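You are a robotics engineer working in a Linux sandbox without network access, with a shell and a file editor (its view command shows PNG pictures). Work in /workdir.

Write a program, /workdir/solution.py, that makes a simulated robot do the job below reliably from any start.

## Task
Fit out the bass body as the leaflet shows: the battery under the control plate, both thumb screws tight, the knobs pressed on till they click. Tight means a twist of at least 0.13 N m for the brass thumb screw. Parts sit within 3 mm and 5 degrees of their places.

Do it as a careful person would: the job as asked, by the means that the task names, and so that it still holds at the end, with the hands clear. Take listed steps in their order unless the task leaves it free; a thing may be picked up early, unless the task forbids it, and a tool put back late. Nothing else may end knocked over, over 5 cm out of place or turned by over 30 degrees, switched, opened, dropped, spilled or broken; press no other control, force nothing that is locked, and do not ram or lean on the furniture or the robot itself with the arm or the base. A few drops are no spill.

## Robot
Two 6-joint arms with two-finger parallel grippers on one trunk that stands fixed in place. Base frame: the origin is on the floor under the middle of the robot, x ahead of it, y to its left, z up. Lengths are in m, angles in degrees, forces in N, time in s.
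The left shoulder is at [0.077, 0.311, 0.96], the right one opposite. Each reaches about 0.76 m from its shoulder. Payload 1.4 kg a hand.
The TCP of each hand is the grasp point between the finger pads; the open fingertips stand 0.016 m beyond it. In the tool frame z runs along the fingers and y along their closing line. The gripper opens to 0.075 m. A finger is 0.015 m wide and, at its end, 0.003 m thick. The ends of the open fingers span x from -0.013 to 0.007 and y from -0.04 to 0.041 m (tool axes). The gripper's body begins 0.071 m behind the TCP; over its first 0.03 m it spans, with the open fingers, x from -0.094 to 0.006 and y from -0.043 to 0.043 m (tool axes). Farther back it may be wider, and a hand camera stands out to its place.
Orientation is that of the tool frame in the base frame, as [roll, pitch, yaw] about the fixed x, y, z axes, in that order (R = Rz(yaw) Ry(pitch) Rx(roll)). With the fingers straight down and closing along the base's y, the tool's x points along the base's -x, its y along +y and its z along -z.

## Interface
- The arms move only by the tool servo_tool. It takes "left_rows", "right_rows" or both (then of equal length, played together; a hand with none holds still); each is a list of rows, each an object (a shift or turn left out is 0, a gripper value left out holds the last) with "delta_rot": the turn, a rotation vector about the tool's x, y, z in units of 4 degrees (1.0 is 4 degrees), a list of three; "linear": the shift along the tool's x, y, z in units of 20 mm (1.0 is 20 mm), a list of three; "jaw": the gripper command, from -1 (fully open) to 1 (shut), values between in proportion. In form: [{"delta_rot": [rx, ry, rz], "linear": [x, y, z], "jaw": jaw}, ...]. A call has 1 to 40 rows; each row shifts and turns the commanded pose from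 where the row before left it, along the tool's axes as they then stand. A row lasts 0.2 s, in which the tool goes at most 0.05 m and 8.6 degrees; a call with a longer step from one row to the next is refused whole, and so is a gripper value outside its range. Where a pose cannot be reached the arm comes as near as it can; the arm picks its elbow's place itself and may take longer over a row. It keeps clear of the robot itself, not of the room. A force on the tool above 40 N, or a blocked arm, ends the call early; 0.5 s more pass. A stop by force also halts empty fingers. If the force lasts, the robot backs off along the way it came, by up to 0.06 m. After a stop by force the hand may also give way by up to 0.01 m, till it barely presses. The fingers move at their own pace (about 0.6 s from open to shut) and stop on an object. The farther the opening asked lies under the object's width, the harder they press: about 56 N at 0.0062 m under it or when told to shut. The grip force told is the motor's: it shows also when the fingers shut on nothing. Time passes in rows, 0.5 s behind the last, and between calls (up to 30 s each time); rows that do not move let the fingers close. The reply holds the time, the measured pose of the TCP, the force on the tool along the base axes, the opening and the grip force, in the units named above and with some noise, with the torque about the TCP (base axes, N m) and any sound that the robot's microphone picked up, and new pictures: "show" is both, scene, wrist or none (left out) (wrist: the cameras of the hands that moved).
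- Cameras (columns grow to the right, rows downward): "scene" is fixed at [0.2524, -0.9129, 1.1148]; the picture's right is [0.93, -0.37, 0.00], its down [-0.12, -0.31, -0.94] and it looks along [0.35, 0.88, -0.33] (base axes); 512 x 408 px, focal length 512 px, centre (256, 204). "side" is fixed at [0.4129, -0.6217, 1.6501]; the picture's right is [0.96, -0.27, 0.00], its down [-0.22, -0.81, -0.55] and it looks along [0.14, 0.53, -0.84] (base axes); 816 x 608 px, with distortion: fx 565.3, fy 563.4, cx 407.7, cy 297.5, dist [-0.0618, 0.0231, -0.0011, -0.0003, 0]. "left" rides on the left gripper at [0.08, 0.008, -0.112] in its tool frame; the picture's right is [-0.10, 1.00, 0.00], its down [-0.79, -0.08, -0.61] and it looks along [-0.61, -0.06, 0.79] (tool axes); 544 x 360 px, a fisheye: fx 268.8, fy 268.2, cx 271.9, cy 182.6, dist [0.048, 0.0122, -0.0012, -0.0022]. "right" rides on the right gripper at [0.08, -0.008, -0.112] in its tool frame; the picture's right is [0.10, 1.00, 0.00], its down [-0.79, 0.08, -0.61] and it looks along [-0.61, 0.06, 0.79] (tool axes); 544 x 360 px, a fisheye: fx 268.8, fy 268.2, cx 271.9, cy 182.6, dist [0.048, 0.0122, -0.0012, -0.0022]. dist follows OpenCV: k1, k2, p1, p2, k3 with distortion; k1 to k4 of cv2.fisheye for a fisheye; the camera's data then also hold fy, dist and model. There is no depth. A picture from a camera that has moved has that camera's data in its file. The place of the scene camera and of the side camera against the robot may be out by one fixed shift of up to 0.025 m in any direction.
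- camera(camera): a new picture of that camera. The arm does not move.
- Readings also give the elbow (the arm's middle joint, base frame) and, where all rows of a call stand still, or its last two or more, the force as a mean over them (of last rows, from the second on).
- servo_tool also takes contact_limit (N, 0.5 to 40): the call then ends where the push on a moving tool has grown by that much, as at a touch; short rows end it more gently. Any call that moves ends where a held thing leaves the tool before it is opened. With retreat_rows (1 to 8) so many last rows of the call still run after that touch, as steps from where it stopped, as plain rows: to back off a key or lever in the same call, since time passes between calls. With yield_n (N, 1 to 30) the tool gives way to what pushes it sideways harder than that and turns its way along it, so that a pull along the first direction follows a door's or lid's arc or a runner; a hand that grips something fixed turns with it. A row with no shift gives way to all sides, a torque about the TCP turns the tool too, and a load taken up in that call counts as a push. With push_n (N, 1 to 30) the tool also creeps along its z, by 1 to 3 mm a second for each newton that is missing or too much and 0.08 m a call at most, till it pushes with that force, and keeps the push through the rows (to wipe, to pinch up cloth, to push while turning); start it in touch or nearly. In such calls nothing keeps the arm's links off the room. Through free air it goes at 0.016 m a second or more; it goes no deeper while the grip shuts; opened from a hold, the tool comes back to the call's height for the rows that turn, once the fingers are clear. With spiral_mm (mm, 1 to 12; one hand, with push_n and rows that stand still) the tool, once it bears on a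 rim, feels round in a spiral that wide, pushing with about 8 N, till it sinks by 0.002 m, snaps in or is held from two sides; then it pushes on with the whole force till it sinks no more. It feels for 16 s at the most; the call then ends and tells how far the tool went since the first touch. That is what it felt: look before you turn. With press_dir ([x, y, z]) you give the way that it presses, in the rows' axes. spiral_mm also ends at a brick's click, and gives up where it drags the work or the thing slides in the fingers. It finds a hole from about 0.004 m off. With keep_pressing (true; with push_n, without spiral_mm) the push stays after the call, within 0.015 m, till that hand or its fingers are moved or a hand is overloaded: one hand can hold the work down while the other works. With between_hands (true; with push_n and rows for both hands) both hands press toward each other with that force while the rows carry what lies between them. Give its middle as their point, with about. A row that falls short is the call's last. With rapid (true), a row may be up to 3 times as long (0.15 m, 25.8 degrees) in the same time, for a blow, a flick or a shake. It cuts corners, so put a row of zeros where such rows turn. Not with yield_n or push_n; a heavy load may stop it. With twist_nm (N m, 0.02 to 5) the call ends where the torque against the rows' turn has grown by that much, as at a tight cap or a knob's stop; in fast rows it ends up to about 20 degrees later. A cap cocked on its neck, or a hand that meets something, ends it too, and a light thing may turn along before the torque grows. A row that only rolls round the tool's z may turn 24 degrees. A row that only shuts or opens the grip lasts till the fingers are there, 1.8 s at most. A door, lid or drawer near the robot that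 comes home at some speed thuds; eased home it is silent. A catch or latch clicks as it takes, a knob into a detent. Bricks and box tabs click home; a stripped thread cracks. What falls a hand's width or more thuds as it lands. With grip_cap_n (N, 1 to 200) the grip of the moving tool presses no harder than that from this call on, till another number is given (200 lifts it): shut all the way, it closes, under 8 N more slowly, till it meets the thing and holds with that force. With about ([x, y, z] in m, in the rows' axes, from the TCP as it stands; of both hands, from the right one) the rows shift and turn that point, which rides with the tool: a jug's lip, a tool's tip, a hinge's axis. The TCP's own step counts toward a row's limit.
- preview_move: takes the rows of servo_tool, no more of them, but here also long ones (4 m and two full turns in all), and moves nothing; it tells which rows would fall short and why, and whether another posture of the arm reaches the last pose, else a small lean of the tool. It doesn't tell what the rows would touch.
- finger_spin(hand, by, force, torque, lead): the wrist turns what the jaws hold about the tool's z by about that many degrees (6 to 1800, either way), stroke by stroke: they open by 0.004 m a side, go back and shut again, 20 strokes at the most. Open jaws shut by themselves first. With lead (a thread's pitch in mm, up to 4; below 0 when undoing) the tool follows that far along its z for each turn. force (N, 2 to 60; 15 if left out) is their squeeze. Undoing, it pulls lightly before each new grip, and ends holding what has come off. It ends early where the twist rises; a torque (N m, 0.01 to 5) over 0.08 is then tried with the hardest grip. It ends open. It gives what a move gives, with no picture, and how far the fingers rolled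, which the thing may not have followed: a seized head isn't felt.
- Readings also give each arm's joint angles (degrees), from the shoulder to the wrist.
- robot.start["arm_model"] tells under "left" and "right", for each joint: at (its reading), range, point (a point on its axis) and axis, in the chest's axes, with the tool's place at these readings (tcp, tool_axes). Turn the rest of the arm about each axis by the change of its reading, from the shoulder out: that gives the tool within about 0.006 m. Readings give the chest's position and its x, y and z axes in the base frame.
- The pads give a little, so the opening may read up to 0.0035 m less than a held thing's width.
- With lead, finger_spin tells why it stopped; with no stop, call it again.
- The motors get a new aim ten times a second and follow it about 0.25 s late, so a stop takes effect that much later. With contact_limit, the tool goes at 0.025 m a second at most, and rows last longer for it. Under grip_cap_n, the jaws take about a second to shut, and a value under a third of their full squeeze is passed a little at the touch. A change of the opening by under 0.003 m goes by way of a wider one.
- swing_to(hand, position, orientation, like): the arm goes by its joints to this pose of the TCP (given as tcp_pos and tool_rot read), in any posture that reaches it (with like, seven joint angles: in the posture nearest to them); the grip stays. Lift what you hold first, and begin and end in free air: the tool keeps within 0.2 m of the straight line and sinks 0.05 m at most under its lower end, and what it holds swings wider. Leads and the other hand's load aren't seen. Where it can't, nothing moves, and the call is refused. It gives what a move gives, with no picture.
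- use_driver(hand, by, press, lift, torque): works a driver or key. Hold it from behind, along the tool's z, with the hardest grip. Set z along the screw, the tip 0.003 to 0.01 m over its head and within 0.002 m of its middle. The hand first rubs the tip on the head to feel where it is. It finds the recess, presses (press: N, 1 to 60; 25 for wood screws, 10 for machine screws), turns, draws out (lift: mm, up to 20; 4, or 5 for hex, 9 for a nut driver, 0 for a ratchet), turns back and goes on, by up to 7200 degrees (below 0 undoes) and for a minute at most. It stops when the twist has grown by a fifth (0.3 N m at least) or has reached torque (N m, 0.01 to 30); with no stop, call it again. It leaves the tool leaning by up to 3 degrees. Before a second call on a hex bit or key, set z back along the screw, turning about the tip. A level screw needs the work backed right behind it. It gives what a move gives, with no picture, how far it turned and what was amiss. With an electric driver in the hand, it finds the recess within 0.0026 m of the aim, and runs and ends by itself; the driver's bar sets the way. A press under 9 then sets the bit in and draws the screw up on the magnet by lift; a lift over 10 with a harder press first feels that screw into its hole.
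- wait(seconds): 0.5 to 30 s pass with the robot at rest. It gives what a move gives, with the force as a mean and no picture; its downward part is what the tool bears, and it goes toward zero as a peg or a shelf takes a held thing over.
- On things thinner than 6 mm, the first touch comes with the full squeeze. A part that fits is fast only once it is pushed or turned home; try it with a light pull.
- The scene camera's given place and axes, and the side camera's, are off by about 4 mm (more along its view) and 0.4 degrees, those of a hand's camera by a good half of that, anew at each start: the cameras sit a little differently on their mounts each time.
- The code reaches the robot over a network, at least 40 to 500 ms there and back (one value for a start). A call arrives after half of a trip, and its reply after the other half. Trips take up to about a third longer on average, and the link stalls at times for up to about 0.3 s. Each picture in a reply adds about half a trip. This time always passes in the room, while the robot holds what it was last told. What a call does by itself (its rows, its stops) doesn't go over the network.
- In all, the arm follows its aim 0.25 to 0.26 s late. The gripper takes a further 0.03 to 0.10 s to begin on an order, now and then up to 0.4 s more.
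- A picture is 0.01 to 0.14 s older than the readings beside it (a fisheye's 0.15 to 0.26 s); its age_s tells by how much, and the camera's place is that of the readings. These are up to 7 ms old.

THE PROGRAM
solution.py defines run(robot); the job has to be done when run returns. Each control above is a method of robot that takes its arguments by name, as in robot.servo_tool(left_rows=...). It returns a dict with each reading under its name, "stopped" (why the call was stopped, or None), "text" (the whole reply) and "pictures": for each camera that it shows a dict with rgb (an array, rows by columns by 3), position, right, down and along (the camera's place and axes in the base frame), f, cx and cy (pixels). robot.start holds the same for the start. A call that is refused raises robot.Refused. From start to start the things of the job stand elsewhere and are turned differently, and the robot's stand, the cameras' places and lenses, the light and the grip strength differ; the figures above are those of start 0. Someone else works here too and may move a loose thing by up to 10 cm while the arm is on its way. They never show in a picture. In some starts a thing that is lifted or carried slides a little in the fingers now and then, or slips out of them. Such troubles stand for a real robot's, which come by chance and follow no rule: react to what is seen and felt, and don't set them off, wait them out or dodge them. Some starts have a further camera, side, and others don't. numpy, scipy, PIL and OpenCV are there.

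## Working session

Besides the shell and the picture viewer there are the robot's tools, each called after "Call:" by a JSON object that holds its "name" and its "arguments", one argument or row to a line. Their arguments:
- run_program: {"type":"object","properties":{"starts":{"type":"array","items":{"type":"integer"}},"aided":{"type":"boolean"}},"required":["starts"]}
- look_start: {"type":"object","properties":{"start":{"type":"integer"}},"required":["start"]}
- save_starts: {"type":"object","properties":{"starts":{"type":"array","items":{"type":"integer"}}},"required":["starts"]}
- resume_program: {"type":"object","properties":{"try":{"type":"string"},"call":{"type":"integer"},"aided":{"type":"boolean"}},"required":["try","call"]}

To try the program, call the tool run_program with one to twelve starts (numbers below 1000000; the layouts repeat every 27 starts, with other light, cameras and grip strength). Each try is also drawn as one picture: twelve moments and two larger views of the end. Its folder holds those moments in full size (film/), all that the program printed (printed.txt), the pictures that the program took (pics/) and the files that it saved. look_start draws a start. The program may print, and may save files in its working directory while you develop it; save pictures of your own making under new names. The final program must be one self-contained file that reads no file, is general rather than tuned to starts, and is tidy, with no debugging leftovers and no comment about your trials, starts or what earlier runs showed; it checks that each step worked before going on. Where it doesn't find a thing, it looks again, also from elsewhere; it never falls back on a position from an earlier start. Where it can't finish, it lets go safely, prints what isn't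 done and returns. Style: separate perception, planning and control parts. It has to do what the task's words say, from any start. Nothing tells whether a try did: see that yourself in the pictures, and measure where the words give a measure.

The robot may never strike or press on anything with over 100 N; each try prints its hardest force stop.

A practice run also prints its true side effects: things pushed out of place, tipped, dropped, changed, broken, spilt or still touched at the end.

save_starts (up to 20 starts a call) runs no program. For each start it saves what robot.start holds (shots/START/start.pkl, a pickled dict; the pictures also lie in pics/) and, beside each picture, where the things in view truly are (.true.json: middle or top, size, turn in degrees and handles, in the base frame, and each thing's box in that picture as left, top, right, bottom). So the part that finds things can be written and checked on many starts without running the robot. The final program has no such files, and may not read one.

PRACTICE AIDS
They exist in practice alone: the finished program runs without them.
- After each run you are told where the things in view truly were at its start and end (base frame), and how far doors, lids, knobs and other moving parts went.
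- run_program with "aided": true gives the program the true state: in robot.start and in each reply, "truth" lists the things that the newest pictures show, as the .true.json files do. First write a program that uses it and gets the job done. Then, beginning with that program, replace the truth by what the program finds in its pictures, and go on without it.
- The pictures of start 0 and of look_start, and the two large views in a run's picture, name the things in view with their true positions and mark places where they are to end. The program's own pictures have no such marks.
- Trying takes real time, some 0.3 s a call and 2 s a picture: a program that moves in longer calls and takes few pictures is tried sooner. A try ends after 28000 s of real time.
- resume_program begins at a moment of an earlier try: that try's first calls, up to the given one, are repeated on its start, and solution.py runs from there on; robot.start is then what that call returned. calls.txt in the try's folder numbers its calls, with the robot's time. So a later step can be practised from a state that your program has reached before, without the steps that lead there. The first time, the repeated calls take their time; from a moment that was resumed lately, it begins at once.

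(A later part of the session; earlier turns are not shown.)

```bash
cd /workdir && cat src/45_world.py src/17_parts.py src/15_shapes.py
```

```text
# ======================================================================================================
# Perception: what is known of the world
# ======================================================================================================

def read_tool(reply, hand):
    return make_pose(Rotation.from_euler("xyz", reply[f"{hand}_tool_rot"], degrees=True).as_matrix(),
                     reply[f"{hand}_tcp_pos"])


def read_camera(picture):
    axes = Rotation.from_matrix(np.c_[picture["right"], picture["down"], picture["along"]])
    return make_pose(axes.as_matrix(), picture["position"])


class World:
    MAP = Grid(0.002)

    def __init__(self, start):
        self.models = {hand: ArmModel(hand) for hand in HANDS}
        self.body, self.trays = Body(), {"left": Tray(265.7, 165.1), "right": Tray(306, 185.1, TRAY_BLOCKS)}
        self.calibration = Calibration(self.models, [self.body, *self.trays.values()])
        self.mounts, self.greys, self.parts, self.mishaps = {}, {}, [], []
        self.bare = np.zeros(self.MAP.shape, bool)
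        for hand in HANDS:
            picture = start["pictures"][hand]
            nominal = invert(read_tool(start, hand)) @ read_camera(picture)
            self.mounts[hand] = measure_mount(View(picture, nominal), FULL_GAP)

    def loose(self, kind):
        return [part for part in self.parts if part.kind is kind and part.seat is None]

    def seated(self, kind):
        return [part for part in self.parts if part.kind is kind and part.seat is not None]

    def free_seats(self, kind):
        """The farthest comes first, since the fingers lean over the nearer ones."""
        free = set(range(len(kind.seats))) - {part.seat for part in self.seated(kind)}
        return sorted(free, key=lambda seat: -self.models[kind.side].span(self.seat_pose(kind, seat)[:3, 3]))

    def seat_pose(self, kind, seat):
        """Where a part belongs; the screws and the knobs go by the plate as it was last seen."""
        pose = self.body.pose @ shift(*(MM * np.array(kind.seats[seat])))
        for plate in self.seated(PLATE) if kind in (SCREW, KNOB) else ():
            pose = plate.pose @ invert(self.seat_pose(PLATE, 0)) @ pose
        return pose

    def table_part(self, loop):
        """A line given from the body's middle, which marks the middle of the work area, in the world."""
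        return loop + (apply(self.body.pose, BODY_MIDDLE) * (1, 1, 0) + TABLE * Z)

    def work_area(self):
        return self.MAP.mask([self.table_part(WORK_AREA)]) > 0

    def heights(self, parts=()):
        """A map of the heights of the furniture, the body and these parts."""
        loops = []
        for tray in self.trays.values():
            loops += [apply(tray.pose, loop) for loop in tray.relief if tray.found]
        if self.body.found:
            loops += [apply(self.body.pose, loop) for loop in [BODY_OUTLINE] + BODY_RELIEF]
            loops += [self.table_part(loop) for loop in BACKDROP]
        heights = np.full(self.MAP.shape, TABLE if self.body.found else BODY_TOP + 0.02, np.float32)
        for loop in loops + [ROBOT_SLAB + 0.008 * X]:
            self.MAP.fill(heights, loop, loop[0, 2])
        for part in parts:
            for piece in part.pieces:
                outline = silhouette(piece, piece[0] + 10 * Z)
                heights = np.maximum(heights, self.MAP.fill(np.zeros_like(heights), outline, piece[:, 2].max()))
        return heights

    def take_in(self, hand, picture, joints, gap, load=()):
        """Calibrates an arm by its camera's picture, and returns the view.  load: the pieces that the hand holds."""
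        tool = self.models[hand].true_pose(joints)
        view = View(picture, tool @ self.mounts[hand])
        robot = [apply(tool, piece) for piece in both_fingers(FINGER, gap) + [FINGER_RAIL]]
        view.clear &= ~view.paint([silhouette(piece, view.eye) for piece in robot], 3)
        if view.eye[2] > ROBOT_SLAB[0, 2]:
            view.clear &= ~view.paint([subdivide(ROBOT_SLAB - depth * Z, 8) for depth in (0, 0.025, 0.05)], 3)
        pieces = [apply(tool, piece) for piece in load] + [piece for part in self.parts for piece in part.pieces]
        clear = view.clear & ~view.paint([silhouette(piece, view.eye) for piece in pieces], 2)
        known = [fixture for fixture in self.calibration.fixtures if fixture.found]
        newcomer = next((fixture for fixture in (self.body, self.trays[hand]) if not fixture.found), None)
        self.mask_body(view)
        if newcomer:
            self.calibration.update(view, hand, joints, self.mounts[hand], known + [newcomer], clear, newcomer)
        if known and not (newcomer and newcomer.found):
            self.calibration.update(view, hand, joints, self.mounts[hand], known, clear)
        self.mask_body(view)
        self.read_colours(hand, view)
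        return view

    def mask_body(self, view):
        if self.body.found:
            view.body = view.paint([apply(self.body.pose, BODY_OUTLINE) - depth * Z for depth in (0.005, 0.02)])
            view.body &= ~view.paint([apply(self.body.pose, CAVITY)])

    def read_colours(self, hand, view):
        """Gives a view its maps of colours, and a mask of where bare table or felt would be seen."""
        table = view.paint([subdivide(self.table_part(TABLE_TOP), 6)], 3)
        body = view.paint([apply(self.body.pose, BODY_OUTLINE) - depth * Z for depth in (0.003, 0.02, 0.038)], 2)
        wood, felt = np.zeros_like(table), np.zeros_like(table)
        for tray in self.trays.values():
            if tray.found:
                low, high = (view.paint([apply(tray.pose, tray.inside) + z * Z]) for z in (Tray.FELT, Tray.RIM))
                felt |= cv2.erode(low & high, disc(1))
                wood |= view.paint([apply(tray.pose, tray.outside) + z * Z for z in (0, Tray.RIM)], 1) & ~felt
                wood |= view.paint([apply(tray.pose, top * (1, 1, z)) for top in tray.blocks for z in (0.4, 0.7, 1)], 1)
        view.ground = view.clear & table & ~body & ~wood
        bare = view.ground & ~felt
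        if bare.sum() > 8000 or hand not in self.greys:
            self.greys[hand] = np.median(view.rgb[bare > 0 if bare.any() else view.clear > 0], 0)
        view.colours = colour_maps(view.rgb, self.greys[hand], bare, view.ground & felt)

    def notice(self, views, side, expected=()):
        """Brings the loose parts and the bare ground up to date with the last of some views.  It looks at the ground
        on one side of the body for the kinds that are laid out there, or, with no side, everywhere for all kinds."""
        view, heights = views[-1], self.heights()
        ground = view.on_level(np.dstack(np.indices(view.clear.shape)[::-1]), TABLE)
        region = np.uint8(norm(ground - view.eye) < 0.42)
        plain = region & view.ground & (view.colours["plain"] > 127)
        self.bare |= sample(plain, view.project(self.MAP.at_height(TABLE)), cv2.INTER_NEAREST) > 0
        if side:
            region &= (ground[..., 1] - self.body.place[1]) * (1 if side == "left" else -1) > -0.04
        else:
            top = cv2.erode(np.uint8(np.abs(heights - BODY_TOP) < MM), disc(3))
            top = self.MAP.look_up(top, view.on_level(np.dstack(np.indices(view.clear.shape)[::-1]), BODY_TOP))
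            view.ground |= top & view.clear
            view.colours["plain"] |= 255 * top

        def level_at(pixel):
            if view.body[tuple(np.int32(pixel[::-1]))]:
                return BODY_TOP
            return min(self.MAP.look_up(heights, view.on_level(pixel, TABLE + 0.013)), TABLE + Tray.FELT)

        def belied(part):
            pixel = view.project(part.pose[None, None, :3, 3])
            in_view, score = likeness(part.kind, fit_part(part.kind, part.pose, [view], leeway(2, 0.5, 1, 4)), view)
            return sample(region & view.ground, pixel, cv2.INTER_NEAREST).any() and in_view > 0.85 and score < 0.35

        kinds = [kind for kind in KINDS if side in (None, kind.side) and self.free_seats(kind)]
        found = find_parts(kinds, views, level_at, region)
        found += [best_part([(part.kind, part.pose)], views) for part in expected]
        for part in found:
            part.score -= 0.2 * (not self.MAP.look_up(self.work_area(), part.pose[:3, 3]))
        found = [part for part in found if part.score > SURE_ENOUGH]
        for part in found:
            part.score -= 0.6 * norm(part.pose[:3, 3] - view.eye)
        self.parts = [old for old in self.parts if old.seat is not None or old.kind not in kinds or not belied(old)]
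        for part in found:
            rivals = [old for old in self.parts if part.overlaps(old) or part.kind is old.kind is PLATE]
            if all(old.seat is None and part.score > old.score - 0.05 * (old.kind is part.kind) for old in rivals):
                self.parts = [old for old in self.parts if old not in rivals] + [part]

    def confirm(self, part, view):
        """Corrects a loose part's pose by a close view.  Returns whether it is still there."""
        pose = fit_part(part.kind, part.pose, [view], leeway(1.6, 0.5, 0.5, 2.5))
        in_view, score = likeness(part.kind, pose, view)
        if score > STILL_THERE:
            part.pose = pose
        return score > STILL_THERE or not in_view

    def confirm_seat(self, part, seat, view):
        """Corrects the pose of a part that was let go in a seat.  Returns whether it sits there, the right way round."""
        kind, home = part.kind, self.seat_pose(part.kind, seat)
        pose, strayed = better_fit(kind, home, [view], leeway(0.9, 0.7, 1, 1.5), leeway(3, 3, 8, 5))
        if kind.period == 360 and likeness(kind, pose @ turn(Z, 180), view)[1] > likeness(kind, pose, view)[1] + CLEARLY:
            pose, strayed = pose @ turn(Z, 180), True
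        part.pose = pose if strayed else home
        return not strayed

    def doubt_body(self):
        """Allows for the body having slid a little on the table."""
        self.calibration.loosen(self.body, (1.5 * MM, 1.5 * MM, 0.5))

    def sight_plate(self, view):
        """Corrects the pose of the plate, which has some play in its seat."""
        for plate in self.seated(PLATE):
            plate.pose = fit_part(PLATE, self.seat_pose(PLATE, 0), [view], leeway(1.2, 0.01, 0.01, 0.5))


def bevelled(length, width, low, high, radius, bevel, x=0.0):
    return np.vstack([block(length, width, low + bevel, high - bevel, x, 0, radius),
                      block(length - 2 * bevel, width - 2 * bevel, low, high, x, 0, radius)])


@dataclass(eq=False)
class Kind:
    """A kind of part.  Its frame lies in its middle, and has the body's axes when the part is in its seat."""
    name: str
    side: str               # the hand on whose side such parts are laid out
    colour: str
    pieces: list            # its convex pieces, the main one first
    marks: list             # lines on its upper face
    period: int             # the turn about z that leaves it as it was; 0 if it is round
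    seats: list             # where its middle belongs, in the body's frame (mm)
    entry: float            # how far above its seat it stands if it misses it (mm)
    holds: list             # where the fingers may take it: (point, direction across the fingers, width)
    hold_height: float      # how far above such a point the fingertips then are (mm)
    rests: tuple = ()       # the turns from upright in which it may lie as well
    patch: np.ndarray = None    # a stretch of its upper face that hasn't its colour

    def __post_init__(self):
        self.corners = np.vstack(self.pieces)
        self.radius = norm(self.corners).max()
        self.faces = ConvexHull(self.pieces[0]).equations

    def resting(self, rest, step, whole_turn=False):
        """The part lying this way on the level z = 0, at all yaws that differ."""
        period = self.period if abs(rest[2, 2]) > 0.9 and not whole_turn else 360
        return shift(z=-apply(rest, self.corners)[:, 2].min()) @ turn(Z, np.arange(0, period or 1, step)) @ rest


UPRIGHT, ON_SIDES, ON_END, UPSIDE_DOWN = np.eye(4), turn(X, (90, -90)), turn(Y, 90), turn(X, 180)
ON_TIP_AND_RIM = turn(Y, 53)
TERMINAL_PATCH = oblong(13.5, 24, 7.9, 14.8)
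SHAFTS = [step * SHAFT_PITCH for step in (1, 0, -1)]

SADDLE = Kind(
    "saddle", "left", "brass", [bevelled(21.5, 14.5, -7.5, 7.5, 0.9, 0.9)], marks=[oblong(20, 4.5, 7.5)], period=180,
    seats=[(-65.2, y, 10.2) for y in (-28.2, -9.4, 9.4, 28.2)], entry=4.2,
    holds=[((0, 0, 0), 90, 22), ((0, 0, 0), 0, 15)], hold_height=7.4, rests=(*ON_SIDES, ON_END, UPSIDE_DOWN))
CREAM_PICKUP = Kind(
    "cream pickup", "left", "cream", [bevelled(28, 55, -12, 12.5, 4.1, 1.5)],
    marks=[circle(3.8, 12.5, 0, y) for y in (-13.55, -5.5, 5.5, 13.55)], period=180,
    seats=[(124.25, -20.95, 0), (91.7, 21, 0)], entry=11,
    holds=[((0, y, 0), 90, 28) for y in (0, -16, 16)] + [((x, 0, 0), 0, 55) for x in (0, -6, 6)], hold_height=10.8,
    rests=(ON_SIDES[0], ON_END, UPSIDE_DOWN))
LONG_PICKUP = Kind(
    "long pickup", "left", "black", [bevelled(19.3, 93.4, -12, 11.5, 3.8, 1.1)],
    marks=[circle(4.9, 11.5, 0, 19.05 * pair + side) for pair in (-1.5, -0.5, 0.5, 1.5) for side in (-4, 4)],
    period=180, seats=[(0, 0, 0)], entry=11,
    holds=[((0, y, 0), 90, 20) for y in (0, -18, 18, -36, 36)], hold_height=10.8, rests=(ON_END, UPSIDE_DOWN))
THUMB_REST = Kind(
    "thumb rest", "right", "rosewood", [bevelled(64, 14, -8, 8, 1.5, 1.4)],
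    marks=[circle(4.55, 8, x) for x in (-22.1, 22.1)], period=180, seats=[(61.5, 84.4, 8)], entry=8,
    holds=[((x, 0, 0), 0, 14) for x in (0, -22, 22)] + [((0, 0, 0), 90, 64)], hold_height=4, rests=(ON_SIDES[0],))
BATTERY = Kind(
    "battery", "right", "blue", [bevelled(45.4, 25.2, -8.5, 7.9, 0.9, 0.5, -0.7)], marks=[TERMINAL_PATCH], period=360,
    seats=[(CAVITY_X, CAVITY_Y, -25.2)], entry=5.5,
    holds=[((0, y, 0), 90, 48) for y in (0, -5, 5)] + [((x, 0, 0), 0, 26) for x in (0, -14, 14)], hold_height=7,
    rests=(*ON_SIDES, UPSIDE_DOWN), patch=TERMINAL_PATCH)
PLATE = Kind(
    "control plate", "right", "chrome", [block(169, 50, -3.5, -2, radius=22.5)]
    + [cylinder(6, -2, 14, x) for x in SHAFTS] + [cylinder(16, -14.5, -3.5, x) for x in SHAFTS],
    marks=[circle(4.1, -2, x) for x in (-74, 74)], period=180, seats=[(CAVITY_X, CAVITY_Y, 3)], entry=11,
    holds=[((0, 0, 0), direction, 6) for direction in range(0, 180, 15)], hold_height=12)
SCREW = Kind(
    "thumb screw", "right", "brass",
    [np.vstack([cylinder(19.5, 1.5, 9.3), cylinder(18.1, 0.8, 10)]), cylinder(3.6, -10, 0.8)], marks=[], period=0,
    seats=[(CAVITY_X + x, CAVITY_Y, 7.1) for x in (SCREW_SPAN, -SCREW_SPAN)], entry=4.5,
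    holds=[((0, 0, 5.4), 0, 20), ((0, 0, -9.5), 0, 4)], hold_height=2.5, rests=(ON_END, ON_TIP_AND_RIM, UPSIDE_DOWN))
KNOB = Kind(
    "knob", "right", "black", [np.vstack([cylinder(19.5, -9.5, 5.6), circle(13.5, 8.8)])], marks=[], period=0,
    seats=[(CAVITY_X + x, CAVITY_Y, 14) for x in SHAFTS], entry=13,
    holds=[((0, 0, 0), 0, 20)], hold_height=3, rests=(ON_END, UPSIDE_DOWN))
KINDS = (SADDLE, CREAM_PICKUP, LONG_PICKUP, THUMB_REST, BATTERY, PLATE, SCREW, KNOB)


# ======================================================================================================
# The shapes of the things (the figures given to the makers of shapes are in millimetres)
# ======================================================================================================

TABLE, BODY_TOP = 0.720, 0.762


def oblong(length, width, z=0.0, x=0.0, y=0.0, radius=0.0):
    """A level rectangle with rounded corners, counterclockwise."""
    arc = np.radians(np.linspace(0, 90, 2 + int(min(radius, 6)))) if radius else np.zeros(1)
    return MM * np.array([(x + sx * (length / 2 - radius) + radius * np.cos(angle),
                           y + sy * (width / 2 - radius) + radius * np.sin(angle), z)
                          for corner, (sx, sy) in enumerate(((1, 1), (-1, 1), (-1, -1), (1, -1)))
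                          for angle in arc + corner * np.pi / 2])


def circle(diameter, z=0.0, x=0.0, y=0.0):
    angles = np.radians(np.arange(0, 360, 15 if diameter > 8 else 30))
    return MM * (np.c_[np.cos(angles), np.sin(angles), 0 * angles] * diameter / 2 + (x, y, z))


def block(length, width, low, high, x=0.0, y=0.0, radius=0.0):
    return np.vstack([oblong(length, width, z, x, y, radius) for z in (low, high)])


def cylinder(diameter, low, high, x=0.0, y=0.0):
    return np.vstack([circle(diameter, z, x, y) for z in (low, high)])


# The body's frame: on its top face in the middle of the long pocket, with x toward the neck.
BODY_OUTLINE = MM * np.array([(x, y, 0) for x, y in (
    (-140, 0), (-138, -60), (-131, -105), (-115, -141), (-90, -163), (-59, -169), (-28, -161), (5, -142), (42, -119),
    (84, -107), (139, -116), (193, -128), (228, -124), (248, -112), (246, -95), (215, -83), (190, -70), (181, -52),
    (192, -38), (230, -40), (240, 18), (258, 52), (290, 72), (340, 80), (374, 92), (372, 108), (340, 124), (280, 136),
    (220, 131), (165, 116), (129, 110), (89, 119), (30, 146), (-10, 157), (-45, 158), (-88, 148), (-118, 126),
    (-135, 85))])
CAVITY_X, CAVITY_Y, SCREW_SPAN, SHAFT_PITCH = -23.0, -83.85, 73.6, 37.7
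POCKETS = [oblong(20.9, 94.65), oblong(28.85, 55.75, 0, 91.7, 21), oblong(28.85, 55.75, 0, 124.25, -20.95)]
CAVITY = oblong(114.85, 39.1, 0, CAVITY_X, CAVITY_Y)
NECK_POCKET = oblong(52, 62, 0, 198, -0.5)
BRIDGE = oblong(60, 91, 0, -75.7, 0)
BODY_RELIEF = [CAVITY - 28 * MM * Z, BRIDGE + 7.2 * MM * Z, oblong(6, 91, 14, -103), circle(3, 8, 39.7, 84.4),
               circle(3, 8, 83.3, 84.4)] + [rim - 12 * MM * Z for rim in POCKETS + [NECK_POCKET]]
BODY_MIDDLE = MM * np.array([119, -5, 0])
TRAY_BLOCKS = [oblong(27, 80, 17, -49), oblong(35, 8, 8, 113, -40), oblong(35, 8, 8, 113, 40)]

# From the table under the body's middle: the table's top, the part of it that holds no other goods, and the leaflet
# and the wall that stand behind it.
TABLE_TOP, WORK_AREA = oblong(650, 1200, 0, -15, radius=100), oblong(470, 1140, 0, -55, radius=140)
BACKDROP = [oblong(300, 400, 250, 425), oblong(300, 1600, 500, 550)]
ROBOT_SLAB = oblong(245, 900, 893, 42.5)

# A finger in the tool's frame, with y counted from its pad: the outer edge on the camera's side, the pad's
# far edge and the tip, as the hand's camera sees them.
FINGER_LINES = [MM * np.array(line) for line in (
    [(7.5, 2.6, 10.3), (7.5, 6.5, -12.7), (7.5, 9.6, -20.7), (7.5, 22.2, -50.7), (7.5, 22.5, -62.7)],
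    [(-10, 0, 9.4), (-22, 0, -6.7), (-36, 0, -28.9)],
    [(7.5, 0.5, 12.7), (7.5, 1.9, 12.7)])]
FINGER = MM * np.array([(7.5, 0, 13), (7.5, 2.5, 13), (5, 0, 16), (5, 2.5, 16), (-7, 0, 16), (-7, 2.5, 16),
                        (7.5, 22.5, -51), (7.5, 22.5, -71), (7.5, 0, -71), (-65, 0, -71), (-65, 22.5, -71)])
FINGER_RAIL = block(68, 86, -85, -66, x=-26)


def both_fingers(points, gap):
    return [(points + gap / 2 * Y) * (1, side, 1) for side in (1, -1)]
```

```bash
cd /workdir && cat src/10_geometry.py src/20_arm_model.py
```

```text
# ======================================================================================================
# Geometry
# ======================================================================================================

MM = 0.001
X, Y, Z = np.eye(3)


def rotation_of(vectors):
    """The matrices of rotation vectors."""
    return Rotation.from_rotvec(np.reshape(vectors, (-1, 3))).as_matrix().reshape(np.shape(vectors) + (3,))


def turn(axis, degrees):
    """The pose that turns about an axis through the origin; several angles give several poses."""
    return make_pose(rotation_of(np.radians(degrees)[..., None] * axis))


def shift(x=0.0, y=0.0, z=0.0):
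    return make_pose(np.eye(3), (x, y, z))


def make_pose(rotation, position=0.0):
    pose = np.zeros(np.shape(rotation)[:-2] + (4, 4))
    pose[..., :3, :3], pose[..., :3, 3], pose[..., 3, 3] = rotation, position, 1.0
    return pose


def level_pose(x, y, z, yaw):
    return shift(x, y, z) @ turn(Z, yaw)


def invert(pose):
    back = np.swapaxes(pose[..., :3, :3], -1, -2)
    return make_pose(back, -(back @ pose[..., :3, 3:])[..., 0])


def apply(pose, points):
    """Points (n, 3) carried by one pose, or by each of several."""
    moved = np.asarray(points, float) @ np.swapaxes(pose[..., :3, :3], -1, -2)
    return moved + (pose[:3, 3] if pose.ndim == 2 else pose[..., None, :3, 3])


def nudge(pose, twist):
    """The pose shifted by twist[:3] and turned about its own origin by twist[3:], in the outer axes."""
    return make_pose(rotation_of(twist[..., 3:]) @ pose[:3, :3], pose[:3, 3] + twist[..., :3])


def twist_between(first, second):
    """The twist with which nudge takes the first pose to the second."""
    rotation = Rotation.from_matrix(second[:3, :3] @ first[:3, :3].T).as_rotvec()
    return np.r_[second[:3, 3] - first[:3, 3], rotation]


def gap_between(first, second):
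    """How far apart two poses are: (distance, degrees)."""
    twist = twist_between(first, second)
    return norm(twist[:3]), np.degrees(norm(twist[3:]))


def norm(vectors):
    return np.linalg.norm(vectors, axis=-1)


def dot(first, second):
    return np.sum(first * second, -1)


def unit(vectors):
    return vectors / (norm(vectors)[..., None] + 1e-12)


def yaw_of(pose):
    return np.degrees(np.arctan2(pose[1, 0], pose[0, 0]))


def tilt_of(pose):
    return np.degrees(np.arccos(np.clip(pose[..., 2, 2], -1.0, 1.0)))


def wrap(degrees, period=360.0):
    return (degrees + period / 2) % period - period / 2



# ======================================================================================================
# The arm's model
# ======================================================================================================

HANDS = ("left", "right")
FULL_GAP = 0.075
FINGERS_DOWN = make_pose(np.diag([-1.0, 1.0, -1.0]))


class ArmModel:
    """One arm's kinematics, with the errors that lie between its readings and the true place of its hand."""

    AXES = np.array([Z, Y, Y, Y, X, Z])
    LINKS = np.array([(20.03, 0, 0), (0, 0, 263.98), (0, 0, 252.2), (0, 0, 74.07), (0, 0, 0), (44, 0, 166.24)]) * MM
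    LIMITS = np.array([(-148, 148), (-88, 118), (14, 161), (-74, 101.7), (-88, 88), (-118, 118)])
    MASSES = np.array([0.0, 1.4, 1.0, 0.45, 0.4, 0.7])
    MASS_CENTRES = np.array([(0, 0, 0), (0, 0, 132), (0, 0, 126), (0, 0, 37), (0, 0, 35), (9, 0, 76)]) * MM

    # The errors, six to a row: the twists of the arm's foot and of the hand on the wrist; then for each
    # joint its offset, its give per N m, its play under gravity, and slack that changes as it moves.
    FOOT, HAND, OFFSET, GIVE, PLAY, SLACK = range(6)
    ERROR_MEAN = np.array([(0, 0, 0, 0, -0.014, 0), (0, 0, 0, 0, 0, 0), (0, 0.9, 0, 1.5, 0, 0),
                           (0, 0, 0, 0.3, 0.4, 0), (0, 0, 0, 0.12, 0.06, 0), (0, 0, 0, 0, 0, 0)])
    ERROR_SPREAD = np.array([(0.008, 0.005, 0.005, 0.009, 0.012, 0), (0.001, 0.001, 0.001, 0.004, 0.004, 0.004),
                             (0.6, 0.8, 0.8, 2.5, 2, 2), (0, 0.08, 0.1, 0.2, 0.2, 0.2),
                             (0, 0, 0, 0.08, 0.08, 0.08), (0.12, 0.04, 0.04, 0.06, 0.06, 0.08)])

    def __init__(self, hand):
        self.foot = shift(0.06, 0.3 if hand == "left" else -0.3, 0.96)
        self.errors = self.ERROR_MEAN.copy()

    def frames(self, joints):
        """From the foot: the pose of each link at its joint, and last that of the tool."""
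        pose, frames = np.eye(4), []
        for number, (axis, link) in enumerate(zip(self.AXES, self.LINKS)):
            frames.append(pose @ turn(axis, joints[..., number]))
            pose = frames[-1] @ shift(*link)
        return np.stack(frames + [pose], -3)

    def solve(self, tool, least_bend=0.0):
        """The joint angles for a tool pose from the foot.  It falls short rather than bend the elbow too little."""
        x, y, z, position = np.moveaxis(tool[..., :3, :], -1, 0)
        wrist = position - self.LINKS[5, 0] * x - self.LINKS[5, 2] * z
        outward = unit(wrist * (1, 1, 0))
        across = np.cross(Z, outward)
        pitch = np.pi - np.arctan2(dot(z, outward), -z[..., 2])
        upper, fore, hand = self.LINKS[1:4, 2]
        out = dot(wrist, outward) - self.LINKS[0, 0] - hand * np.sin(pitch)
        up = wrist[..., 2] - hand * np.cos(pitch)
        cosine = (out ** 2 + up ** 2 - upper ** 2 - fore ** 2) / (2 * upper * fore)
        elbow = np.arccos(np.clip(cosine, -1, np.cos(np.radians(least_bend))))
        shoulder = np.arctan2(out, up) - np.arctan2(fore * np.sin(elbow), upper + fore * np.cos(elbow))
        return np.degrees(np.stack([
            np.arctan2(wrist[..., 1], wrist[..., 0]), shoulder, elbow, pitch - shoulder - elbow,
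            -np.arcsin(np.clip(dot(z, across), -1, 1)), np.arctan2(dot(x, across), dot(y, across))], -1))

    def bearing(self, point):
        """The direction from the arm's foot to a point."""
        return np.degrees(np.arctan2(*(point - self.foot[:3, 3])[1::-1]))

    def span(self, points):
        """The level distance from the arm's foot to points."""
        return norm(points[..., :2] - self.foot[:2, 3])

    def margin(self, joints):
        """How many degrees the joint nearest to its end has left."""
        return np.minimum(joints - self.LIMITS[:, 0], self.LIMITS[:, 1] - joints).min(-1)

    def gravity_torques(self, joints):
        links = self.frames(joints)[..., :6, :3, :]
        axes, origins = (links[..., :3] @ self.AXES[..., None])[..., 0], links[..., 3]
        centres = origins + (links[..., :3] @ self.MASS_CENTRES[..., None])[..., 0]
        beyond = np.triu(np.ones((6, 6))) * self.MASSES
        return dot(axes, np.cross(beyond @ centres - beyond.sum(1)[:, None] * origins, -9.8 * Z))

    def joint_errors(self, joints, errors):
        offset, give, play, slack = np.moveaxis(errors[..., self.OFFSET:, :], -2, 0)
        load = self.gravity_torques(joints)
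        return offset + give * load + play * np.tanh(load / 0.05) + slack

    def read_pose(self, joints):
        """The tool's pose as the robot reckons it."""
        return self.foot @ self.frames(joints)[..., 6, :, :]

    def read_joints(self, read_pose):
        return self.solve(invert(self.foot) @ read_pose)

    def true_pose(self, joints, errors=None):
        """The tool's pose in the world."""
        errors = self.errors if errors is None else errors
        tool = self.frames(joints + self.joint_errors(joints, errors))[..., 6, :, :]
        return nudge(self.foot, errors[..., self.FOOT, :]) @ tool @ nudge(np.eye(4), errors[..., self.HAND, :])

    def rough_joints(self, true_pose, least_bend=0.0):
        """The joint readings for a pose of the tool in the world, without what gravity and slack do."""
        foot, hand = nudge(self.foot, self.errors[self.FOOT]), nudge(np.eye(4), self.errors[self.HAND])
        return self.solve(invert(foot) @ true_pose @ invert(hand), least_bend) - self.errors[self.OFFSET]

    def joints_for(self, true_pose):
        """The joint readings at which the tool has this pose in the world, as far as the joints go."""
        rough = self.rough_joints(true_pose, self.LIMITS[2, 0] + self.errors[self.OFFSET, 2] + 0.5)
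        return np.clip(rough + self.errors[self.OFFSET] - self.joint_errors(rough, self.errors), *self.LIMITS.T)
```

```bash
cd /workdir && cat src/30_vision.py src/40_parts_seen.py
```

```text
# ======================================================================================================
# Perception: pictures and edges
# ======================================================================================================

class View:
    """A hand camera's picture, with the camera's pose.  Its masks: clear is where the robot hides nothing, and body
    is where the body hides what is lower than its top."""

    def __init__(self, picture, pose):
        self.rgb = np.asarray(picture["rgb"], np.float32)
        self.focal, self.centre = np.array([picture["f"], picture["fy"]]), np.array([picture["cx"], picture["cy"]])
        self.lens = np.r_[np.asarray(picture["dist"])[::-1], 1.0]
        self.pose = pose
        self.clear = np.pad(np.ones(np.subtract(self.rgb.shape[:2], 4), np.uint8), 2)
        self.body = np.zeros_like(self.clear)

    @property
    def eye(self):
        return self.pose[:3, 3]

    def project(self, points):
        local = (points - self.eye) @ self.pose[:3, :3]
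        angle = np.minimum(np.arctan2(norm(local[..., :2]), local[..., 2]), 1.5)
        return unit(local[..., :2]) * (angle * np.polyval(self.lens, angle ** 2))[..., None] * self.focal + self.centre

    def rays(self, pixels):
        flat, angles = (pixels - self.centre) / self.focal, np.linspace(0, 1.5, 300)
        angle = np.interp(norm(flat), angles * np.polyval(self.lens, angles ** 2), angles)[..., None]
        return np.concatenate([unit(flat) * np.sin(angle), np.cos(angle)], -1) @ self.pose[:3, :3].T

    def on_level(self, pixels, height):
        """Where the rays of these pixels come down to a height."""
        rays = self.rays(pixels)
        return self.eye + rays * (height - self.eye[2]) / np.minimum(rays[..., 2:], -0.01)

    def paint(self, loops, grow=0):
        """A mask of what lies inside these closed lines, grown by some pixels."""
        mask = np.zeros_like(self.clear)
        for loop in loops:
            cv2.fillPoly(mask, [np.int32(self.project(subdivide(loop, 4)) * 8)], 1, shift=3)
        return cv2.dilate(mask, disc(grow))

    def edges(self, contour, reach, clear):
        """Looks across a contour.  For each of its points that is in the clear: the strength of the edge at
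        every half pixel within reach, and how many pixels it goes across for a metre along each axis."""
        points, tangents = contour[:, :3], contour[:, 3:6]
        pixels = self.project(points)
        along = unit(self.project(points + 1e-4 * tangents) - pixels)
        across = along[:, ::-1] * (-1, 1)
        line = pixels[:, None] + across[:, None] * np.arange(-reach - 0.75, reach + 1, 0.5)[:, None]
        colour = np.mean([sample(self.rgb, line + side * along[:, None], cv2.INTER_CUBIC) for side in (-1, 0, 1)], 0)
        slope = colour[:, 3:] - colour[:, :-3]
        strength = np.where(contour[:, 6:] > 0, slope[..., 0] - slope[..., 2], norm(slope) * 0.7)
        strength /= colour.max((1, 2))[:, None] + 25
        in_clear = sample(clear, line, cv2.INTER_NEAREST)
        strength *= in_clear[:, 3:] & in_clear[:, :-3]
        screened = sample(self.body, pixels[None], cv2.INTER_NEAREST)[0] & (points[:, 2] < BODY_TOP - 2 * MM)
        seen = in_clear[:, line.shape[1] // 2] > screened
        rates = dot(self.project(points[:, None] + 1e-5 * np.eye(3)) - pixels[:, None], across[:, None]) / 1e-5
        return seen, np.maximum(strength[seen], 0), rates[seen]


def sample(image, pixels, interpolation=cv2.INTER_LINEAR):
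    return cv2.remap(image, np.float32(pixels), None, interpolation)


def disc(radius):
    return cv2.getStructuringElement(cv2.MORPH_ELLIPSE, (2 * radius + 1, 2 * radius + 1))


def subdivide(loop, parts):
    steps = (np.roll(loop, -1, 0) - loop)[:, None] * np.arange(parts)[:, None] / parts
    return (loop[:, None] + steps).reshape(-1, 3)


def silhouette(corners, eye):
    """The closed line that bounds a convex piece for this eye, counterclockwise."""
    ahead = unit(corners.mean(0) - eye)
    right = unit(np.cross(ahead, (0.31, 0.57, 0.1)))
    flat = (corners - eye) @ np.c_[right, np.cross(right, ahead)] / np.maximum((corners - eye) @ ahead, MM)[:, None]
    return corners[cv2.convexHull(np.float32(flat), returnPoints=False)[:, 0]]


def trace(loop, spacing, least=8):
    """A contour along a closed line.  Its rows hold a point, the tangent, and 1 if the outside is the warmer."""
    sides = np.roll(loop, -1, 0) - loop
    ends = np.cumsum(norm(sides))
    count = max(least, int(ends[-1] / spacing))
    stations = (np.arange(count) + 0.5) * ends[-1] / count
    side = np.searchsorted(ends, stations)
    tangents = unit(sides[side])
    return np.c_[loop[side] + sides[side] + tangents * (stations - ends[side])[:, None], tangents, np.zeros(count)]


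def carry_contour(pose, contour):
    return np.c_[apply(pose, contour[:, :3]), contour[:, 3:6] @ pose[:3, :3].T, contour[:, 6]]


def twist_rates(points, rates, origin):
    """How many pixels edge points go across for each component of a twist about the origin."""
    return np.c_[rates, np.cross(points - origin, rates)]


FAINT_EDGE, PLAIN_EDGE = 0.04, 0.12


def edge_peaks(strength):
    """For each half pixel of each profile: the exact offset of the peak there, and its weight (0 if none)."""
    left, middle, right = strength[:, :-2], strength[:, 1:-1], strength[:, 2:]
    is_peak = (middle > left) & (middle >= right) & (middle > FAINT_EDGE) & (left * right > 0)
    fraction = np.clip((left - right) / np.minimum(left - 2 * middle + right, -1e-9) / 2, -1, 1)
    return (np.arange(middle.shape[1]) - middle.shape[1] // 2 + fraction) / 2, is_peak * middle / (middle + PLAIN_EDGE)


def best_guess(strength, rates, guesses=600, points=6):
    """Tries steps that each put a few points on edges, and returns the one that suits all points best."""
    random = np.random.default_rng(0)
    offsets, weights = edge_peaks(strength)
    odds = (weights ** 2 * np.exp(-offsets ** 2 / (4 * norm(rates)[:, None] ** 2 + 4))).ravel() + 1e-12
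    chosen = random.choice(odds.size, (guesses, points), p=odds / odds.sum())
    rows = rates[chosen // offsets.shape[1]]
    columns = rows.transpose(0, 2, 1)
    steps = (columns @ np.linalg.solve(rows @ columns + 0.3 * np.eye(points), offsets.ravel()[chosen, None]))[..., 0]
    steps[0] = 0
    reward = np.pad(cv2.GaussianBlur(strength / (strength + PLAIN_EDGE), (5, 1), 0), ((0, 0), (1, 1)))
    cells = np.clip(np.int32(2 * steps @ rates.T + reward.shape[1] / 2), 0, reward.shape[1] - 1)
    return steps[np.argmax(reward[np.arange(len(rates)), cells].sum(1) - 0.15 * norm(steps) ** 2)]


def align(observe, unknowns):
    """Finds the unknowns, each of mean 0 and spread 1, that lay a model's contour on a picture's edges.

    observe(values, reach) gives the edge profiles and their rates for the unknowns.  Returned are the values,
    a square root of their covariance, and for each point in view whether it lies on an edge."""
    values = np.zeros(unknowns)
    _, rates = observe(values, 2)
    if len(rates) < 8:
        return values, np.eye(unknowns), np.zeros(len(rates), bool)
    values = best_guess(*observe(values, int(np.clip(3.5 * np.percentile(norm(rates), 80), 4, 30))))
    for reach, scale in ((5, 1.6), (3, 1.0), (3, 0.7), (3, 0.7)):
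        strength, rates = observe(values, reach)
        offsets, weights = edge_peaks(strength)
        step, rows = np.zeros(unknowns), np.arange(len(rates))
        for _ in range(4):
            misses = offsets - (rates @ step)[:, None]
            best = np.argmax(weights / (1 + (misses / (3 * scale)) ** 2), 1)
            trust = 2 * weights[rows, best] / (1 + (misses[rows, best] / scale) ** 2) ** 2
            information = rates.T @ (rates * trust[:, None]) + np.eye(unknowns)
            step = np.linalg.solve(information, rates.T @ (trust * offsets[rows, best]) - values)
        values = values + step
    on_edge = (weights[rows, best] > 0) & (np.abs(misses[rows, best]) < 0.8)
    return values, np.linalg.cholesky(np.linalg.inv(information)), on_edge


# ======================================================================================================
# Perception: the parts
# ======================================================================================================

SURE_ENOUGH, STILL_THERE = 0.66, 0.5        # how like a part a picture must be to find it, and to keep it
CLEARLY = 0.2                               # how much more like it at another pose, to take that one


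def behind(faces, points, eye):
    """Whether a convex piece, given by its faces, hides each point from the eye."""
    depth, rate = points @ faces[:, :3].T + faces[:, 3] + 0.3 * MM, (eye - points) @ faces[:, :3].T
    crossing = -depth / np.where(rate == 0, 1e-12, rate)
    return np.where(rate < 0, crossing, 0).max(1) < np.where(rate < 0, 1, crossing).min(1)


def part_lines(kind, pose, eye):
    """The contours of a part that this eye can see: the outline of its main piece, and its details."""
    eye = apply(invert(pose), eye)
    spacing = max(norm(eye) / 100, kind.radius / 20)
    loops = [silhouette(piece, eye) for piece in kind.pieces] + kind.marks
    outline, *details = [trace(loop, spacing, 6) for loop in loops]
    details = np.vstack([outline[:0]] + details)
    return carry_contour(pose, outline), carry_contour(pose, details[~behind(kind.faces, details[:, :3], eye)])


def fit_part(kind, guess, views, freedom):
    """The pose that lays a part's lines on the edges in some views.  Each row of freedom is a twist by which the
    guess may well be out."""
    def observe(values, reach):
        pose, profiles, all_rates = nudge(guess, values @ freedom), [], []
        for view in views:
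            contour = np.vstack(part_lines(kind, pose, view.eye))
            seen, strength, rates = view.edges(contour, reach, view.clear)
            profiles.append(strength)
            all_rates.append(twist_rates(contour[seen, :3], rates, pose[:3, 3]) @ freedom.T)
        return np.vstack(profiles), np.vstack(all_rates)

    return nudge(guess, align(observe, len(freedom))[0] @ freedom)


def leeway(level, height, tilt, yaw):
    """The freedom of a part that stands on something, from spreads in mm and degrees."""
    return np.diag(np.r_[MM * np.array([level, level, height]), np.radians([tilt, tilt, yaw])])


def ramp(values, zero, one):
    return np.clip((values - zero) / (one - zero), 0, 1)


def local_median(values, mask):
    coarse = np.uint8(np.clip(128 + 100 * values * mask, 0, 255))[::4, ::4]
    return cv2.resize(np.float32(cv2.medianBlur(coarse, 31)), values.shape[::-1]) / 100 - 1.28


def colour_maps(rgb, grey, table, felt):
    """How well each pixel has each colour, from 0 to 255.  grey is the table's colour; table and felt are masks."""
    red, green, blue = cv2.split(np.log((cv2.GaussianBlur(rgb, (0, 0), 0.7) + 6) / (grey + 6)))
    warm, purple, yellow = red - blue, red + blue - 2 * green, green - blue
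    light = green - felt * (np.median(green[felt > 0]) if felt.any() else 0)
    light -= local_median(light, table | felt)
    tint, deep = yellow - local_median(yellow, table), purple - 0.3 * warm
    maps = {"brass": ramp(-purple - np.maximum(0.6 * warm - 0.25, 0.16), -0.04, 0.04) * ramp(yellow, 0.22, 0.34),
            "cream": ramp(tint + 0.15 * light, 0.03, 0.11) * ramp(warm, 0.55, 0.42) * ramp(purple, 0.0, -0.04),
            "rosewood": ramp(purple + 0.25 * warm, 0.05, 0.13) * ramp(abs(warm - 0.48), 0.43, 0.28) * ramp(light, 0.1, -0.25),
            "blue": ramp(deep - (np.median(deep[felt > 0]) if felt.sum() > 500 else 0.05), 0.09, 0.2) * ramp(warm, -0.15, -0.35),
            "black": ramp(light - 1.2 * felt * np.clip(warm + 0.3, -0.1, 0.25), -0.45, -0.9) * ramp(abs(warm), 0.55, 0.4)
            * ramp(yellow, 0.25, 0.15),
            "plain": ramp(abs(warm + 0.1), 0.65, 0.5) * ramp(abs(purple), 0.2, 0.1) * ramp(light, -1.1, -0.7)}
    return {name: np.uint8(255 * shares) for name, shares in maps.items()}


def edge_support(view, contour):
    """How much of a contour is in view, and how much of that lies on edges; both from 0 to 1."""
    if not len(contour):
        return 0.0, 0.0
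    seen, strength, _ = view.edges(contour, 2, view.clear)
    offsets, weights = edge_peaks(strength)
    return seen.mean(), np.minimum(2 * weights * (np.abs(offsets) < 1.0), 1).max(1).sum() / max(len(weights), 1)


def shows_patch(kind, pose, view):
    return kind.patch is not None and apply(invert(pose), view.eye)[2] > kind.patch[0, 2]


def likeness(kind, pose, view):
    """How much of a part at this pose would be in view, and how like it the picture is there (1 is perfect)."""
    outline, details = part_lines(kind, pose, view.eye)
    (in_view, on_edge), (details_in_view, details_on_edge) = edge_support(view, outline), edge_support(view, details)
    if in_view < 0.3:
        return 0.0, 0.0
    detail = 0.25 * details_in_view * min(len(details) / 8, 1) * (details_on_edge - 0.3)
    if kind.colour not in view.colours:
        return in_view, on_edge + detail

    def share(colour, mask):
        return cv2.mean(view.colours[colour], mask & view.clear & ~(view.body * (pose[2, 3] < BODY_TOP - 5 * MM)))[0] / 255

    inside = view.paint([outline[:, :3]])
    ring = cv2.dilate(inside, disc(5)) - cv2.dilate(inside, disc(2))
    inside = cv2.erode(inside, disc(1))
    if shows_patch(kind, pose, view):
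        patch, other_end = (view.paint([apply(pose @ turn(Z, yaw), kind.patch)]) & inside for yaw in (0, 180))
        detail += 0.3 * (share(kind.colour, other_end) - share(kind.colour, patch))
        inside -= patch
    coloured = share(kind.colour, inside) - share(kind.colour, ring & view.ground)
    cluttered = 1 - share("plain", ring & view.ground) if (ring & view.ground).any() else 0.0
    return in_view, 0.5 * on_edge + 0.5 * coloured - 0.3 * cluttered + detail


def appraise(kind, pose, views):
    """The likeness over several views; a part that stands upright is thought a little likelier."""
    in_view, scores = np.transpose([likeness(kind, pose, view) for view in views])
    return in_view @ scores / max(in_view.sum(), 0.85) - (0.04 if kind is SCREW else 0.12) * (tilt_of(pose) > 12)


def cover_blob(kind, poses, view, feature, pixel):
    """Tries a part's silhouettes near a pixel.  Returned are the sum of feature under the best, and its pose."""
    loops = [view.project(silhouette(apply(pose, kind.pieces[0]), view.eye)) - pixel for pose in poses]
    half = int(min(np.abs(np.vstack(loops)).max(), 150)) + 2
    window = cv2.getRectSubPix(feature, (4 * half + 1, 4 * half + 1), pixel.tolist())
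    matches = []
    for pose, loop in zip(poses, loops):
        template = cv2.fillPoly(np.zeros((2 * half + 1,) * 2, np.float32), [np.int32((loop + half) * 8)], 1, shift=3)
        if shows_patch(kind, pose, view):
            cv2.fillPoly(template, [np.int32((view.project(apply(pose, kind.patch)) - pixel + half) * 8)], -1, shift=3)
        matches.append(cv2.minMaxLoc(cv2.matchTemplate(window, template, cv2.TM_CCORR))[1::2])
    best = matches.index(max(matches))
    before, after = view.on_level(np.array([pixel, pixel + matches[best][1] - half]), poses[best][2, 3])
    return matches[best][0], shift(*(after - before)) @ poses[best]


def guesses_at(kinds, view, feature, pixel, level):
    """The kinds and rough poses of parts on a level that would account for a blob of colour at a pixel."""
    guesses = []
    for kind in kinds:
        for rest in (UPRIGHT, *kind.rests):
            poses = kind.resting(rest, 15 if kind.radius < 0.02 else 10)
            middles = apply(poses, kind.pieces[0]).mean(1)
            poses[:, :3, 3] += view.on_level(pixel, level + middles[0, 2]) - middles
            cover, pose = cover_blob(kind, poses, view, feature, pixel)
            guesses.append((cover, kind, pose))
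            if len(poses) > 18:
                turned_round = poses[np.argmin(dot(poses[:, 0, :3], pose[0, :3]))]
                guesses.append((cover, kind, cover_blob(kind, [turned_round], view, feature, pixel)[1]))
    best = max(guess[0] for guess in guesses)
    return [(kind, pose) for cover, kind, pose in guesses if cover > (0.75 if tilt_of(pose) > 1 else 0.3) * best]


def plate_guesses(view, region):
    """Rough poses of the control plate, which mirrors the room and so is known by its outline alone."""
    def doubled_slopes(image):
        across, down = (np.atleast_3d(cv2.Sobel(image, cv2.CV_32F, *order)) for order in ((1, 0), (0, 1)))
        slopes = np.dstack([(across ** 2 - down ** 2).sum(2), (2 * across * down).sum(2)])
        return slopes / (norm(slopes)[..., None] + 0.3)

    grid, small, level = Grid(0.002, (0.1, -0.7), (0.95, 0.7)), Grid(0.002, (-0.09, -0.09), (0.091, 0.091)), TABLE + 0.017
    pixels = view.project(grid.at_height(level))
    slopes = doubled_slopes(np.log(sample(view.rgb, pixels) + 10))
    slopes *= cv2.erode(sample(view.ground & region, pixels, cv2.INTER_NEAREST), disc(1))[..., None]
    matches = []
    for yaw in range(0, 180, 3):
        outline = small.mask([apply(turn(Z, yaw), silhouette(PLATE.pieces[0], 10 * Z))])
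        template = doubled_slopes(cv2.GaussianBlur(np.float32(outline), (0, 0), 0.8))
        _, score, _, corner = cv2.minMaxLoc(cv2.matchTemplate(slopes, template, cv2.TM_CCORR))
        matches.append((score, *(grid.xy[corner[::-1]] - small.low), level + 2 * MM, yaw))
    peaks = [match for n, match in enumerate(matches) if match >= max(matches[n - 1], matches[(n + 1) % len(matches)])]
    return [(PLATE, level_pose(*match[1:])) for match in sorted(peaks)[-3:]]


@dataclass(eq=False)
class Part:
    kind: Kind
    pose: np.ndarray
    score: float = 0.0
    seat: int = None

    @property
    def pieces(self):
        return [apply(self.pose, piece) for piece in self.kind.pieces]

    def overlaps(self, other):
        """Whether two parts would take up the same room, seen from above."""
        outlines = [cv2.convexHull(np.float32(part.pieces[0][:, :2] / MM)) for part in (self, other)]
        return cv2.intersectConvexConvex(*outlines)[0] > 0.3 * min(map(cv2.contourArea, outlines))


def best_part(guesses, views):
    """Fits guesses from the last of some views, and returns the part that all of them bear out best."""
    parts = []
    for kind, guess in guesses:
        freedom = leeway(1.2, 0.5, 0.5, 6)
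        if kind is PLATE:
            freedom = np.vstack([leeway(2, 0.5, 2.5, 1.5), np.r_[0.006 * unit(guess[:3, 3] - views[-1].eye), 0, 0, 0]])
        pose = fit_part(kind, guess, views, freedom)
        parts.append(Part(kind, pose, appraise(kind, pose, views)))
    return max(parts, key=lambda part: part.score, default=None)


def better_fit(kind, pose, views, usual, unusual):
    """Fits a part with the freedom that it usually has, or with more if that is clearly better.  Returned are its
    pose and whether more was needed."""
    fits = [fit_part(kind, pose, views, freedom) for freedom in (usual, unusual)]
    scores = [np.mean([likeness(kind, fit, view)[1] for view in views]) for fit in fits]
    strayed = scores[1] > scores[0] + CLEARLY
    return fits[int(strayed)], strayed


def leeway_in_hand(tool):
    """The freedom of a part between the pads, which hold it across their faces."""
    across = tool[:3, 1]
    shifts = MM * np.array([unit(np.cross(across, Z)), 0.6 * Z, 0.6 * across])
    return np.r_[np.pad(shifts, ((0, 0), (0, 3))), np.pad(np.radians([0.7 * across, 0.7 * Z]), ((0, 0), (3, 0)))]


def find_parts(kinds, views, level_at, region=1):
    """The parts of these kinds in a region of the last view.  level_at gives the height of the ground at a pixel."""
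    view, parts = views[-1], []
    if PLATE in kinds:
        parts.append(best_part(plate_guesses(view, region), views))
    for colour, shares in view.colours.items():
        alike = [kind for kind in kinds if kind.colour == colour]
        blobs = cv2.morphologyEx((shares > 127) & view.ground & region, cv2.MORPH_OPEN, disc(2))
        feature = np.float32(shares / 127 - 0.9)
        feature = np.where(view.ground, feature, np.minimum(feature, 0.2) * view.clear)
        for _ in range(10 * bool(alike)):
            count, labels, stats, middles = cv2.connectedComponentsWithStats(blobs)
            sizes = stats[1:, 4] * (norm(view.on_level(middles[1:], TABLE) - view.eye) / view.focal[0]) ** 2
            sizes[sizes > 12 * max(kind.radius for kind in alike) ** 2] = 0
            if count < 2 or sizes.max() < 0.35 * min(kind.radius for kind in alike) ** 2:
                break
            blob = 1 + np.argmax(sizes)
            part = best_part(guesses_at(alike, view, feature, middles[blob], level_at(middles[blob])), views)
            spent = labels == blob
            if part and part.score > SURE_ENOUGH:
                parts.append(part)
                spent = view.paint([silhouette(apply(part.pose, part.kind.corners), view.eye)], 3) > 0
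                feature[spent] = -0.3
            blobs[spent] = 0
    return [part for part in parts if part and part.score > SURE_ENOUGH]
```

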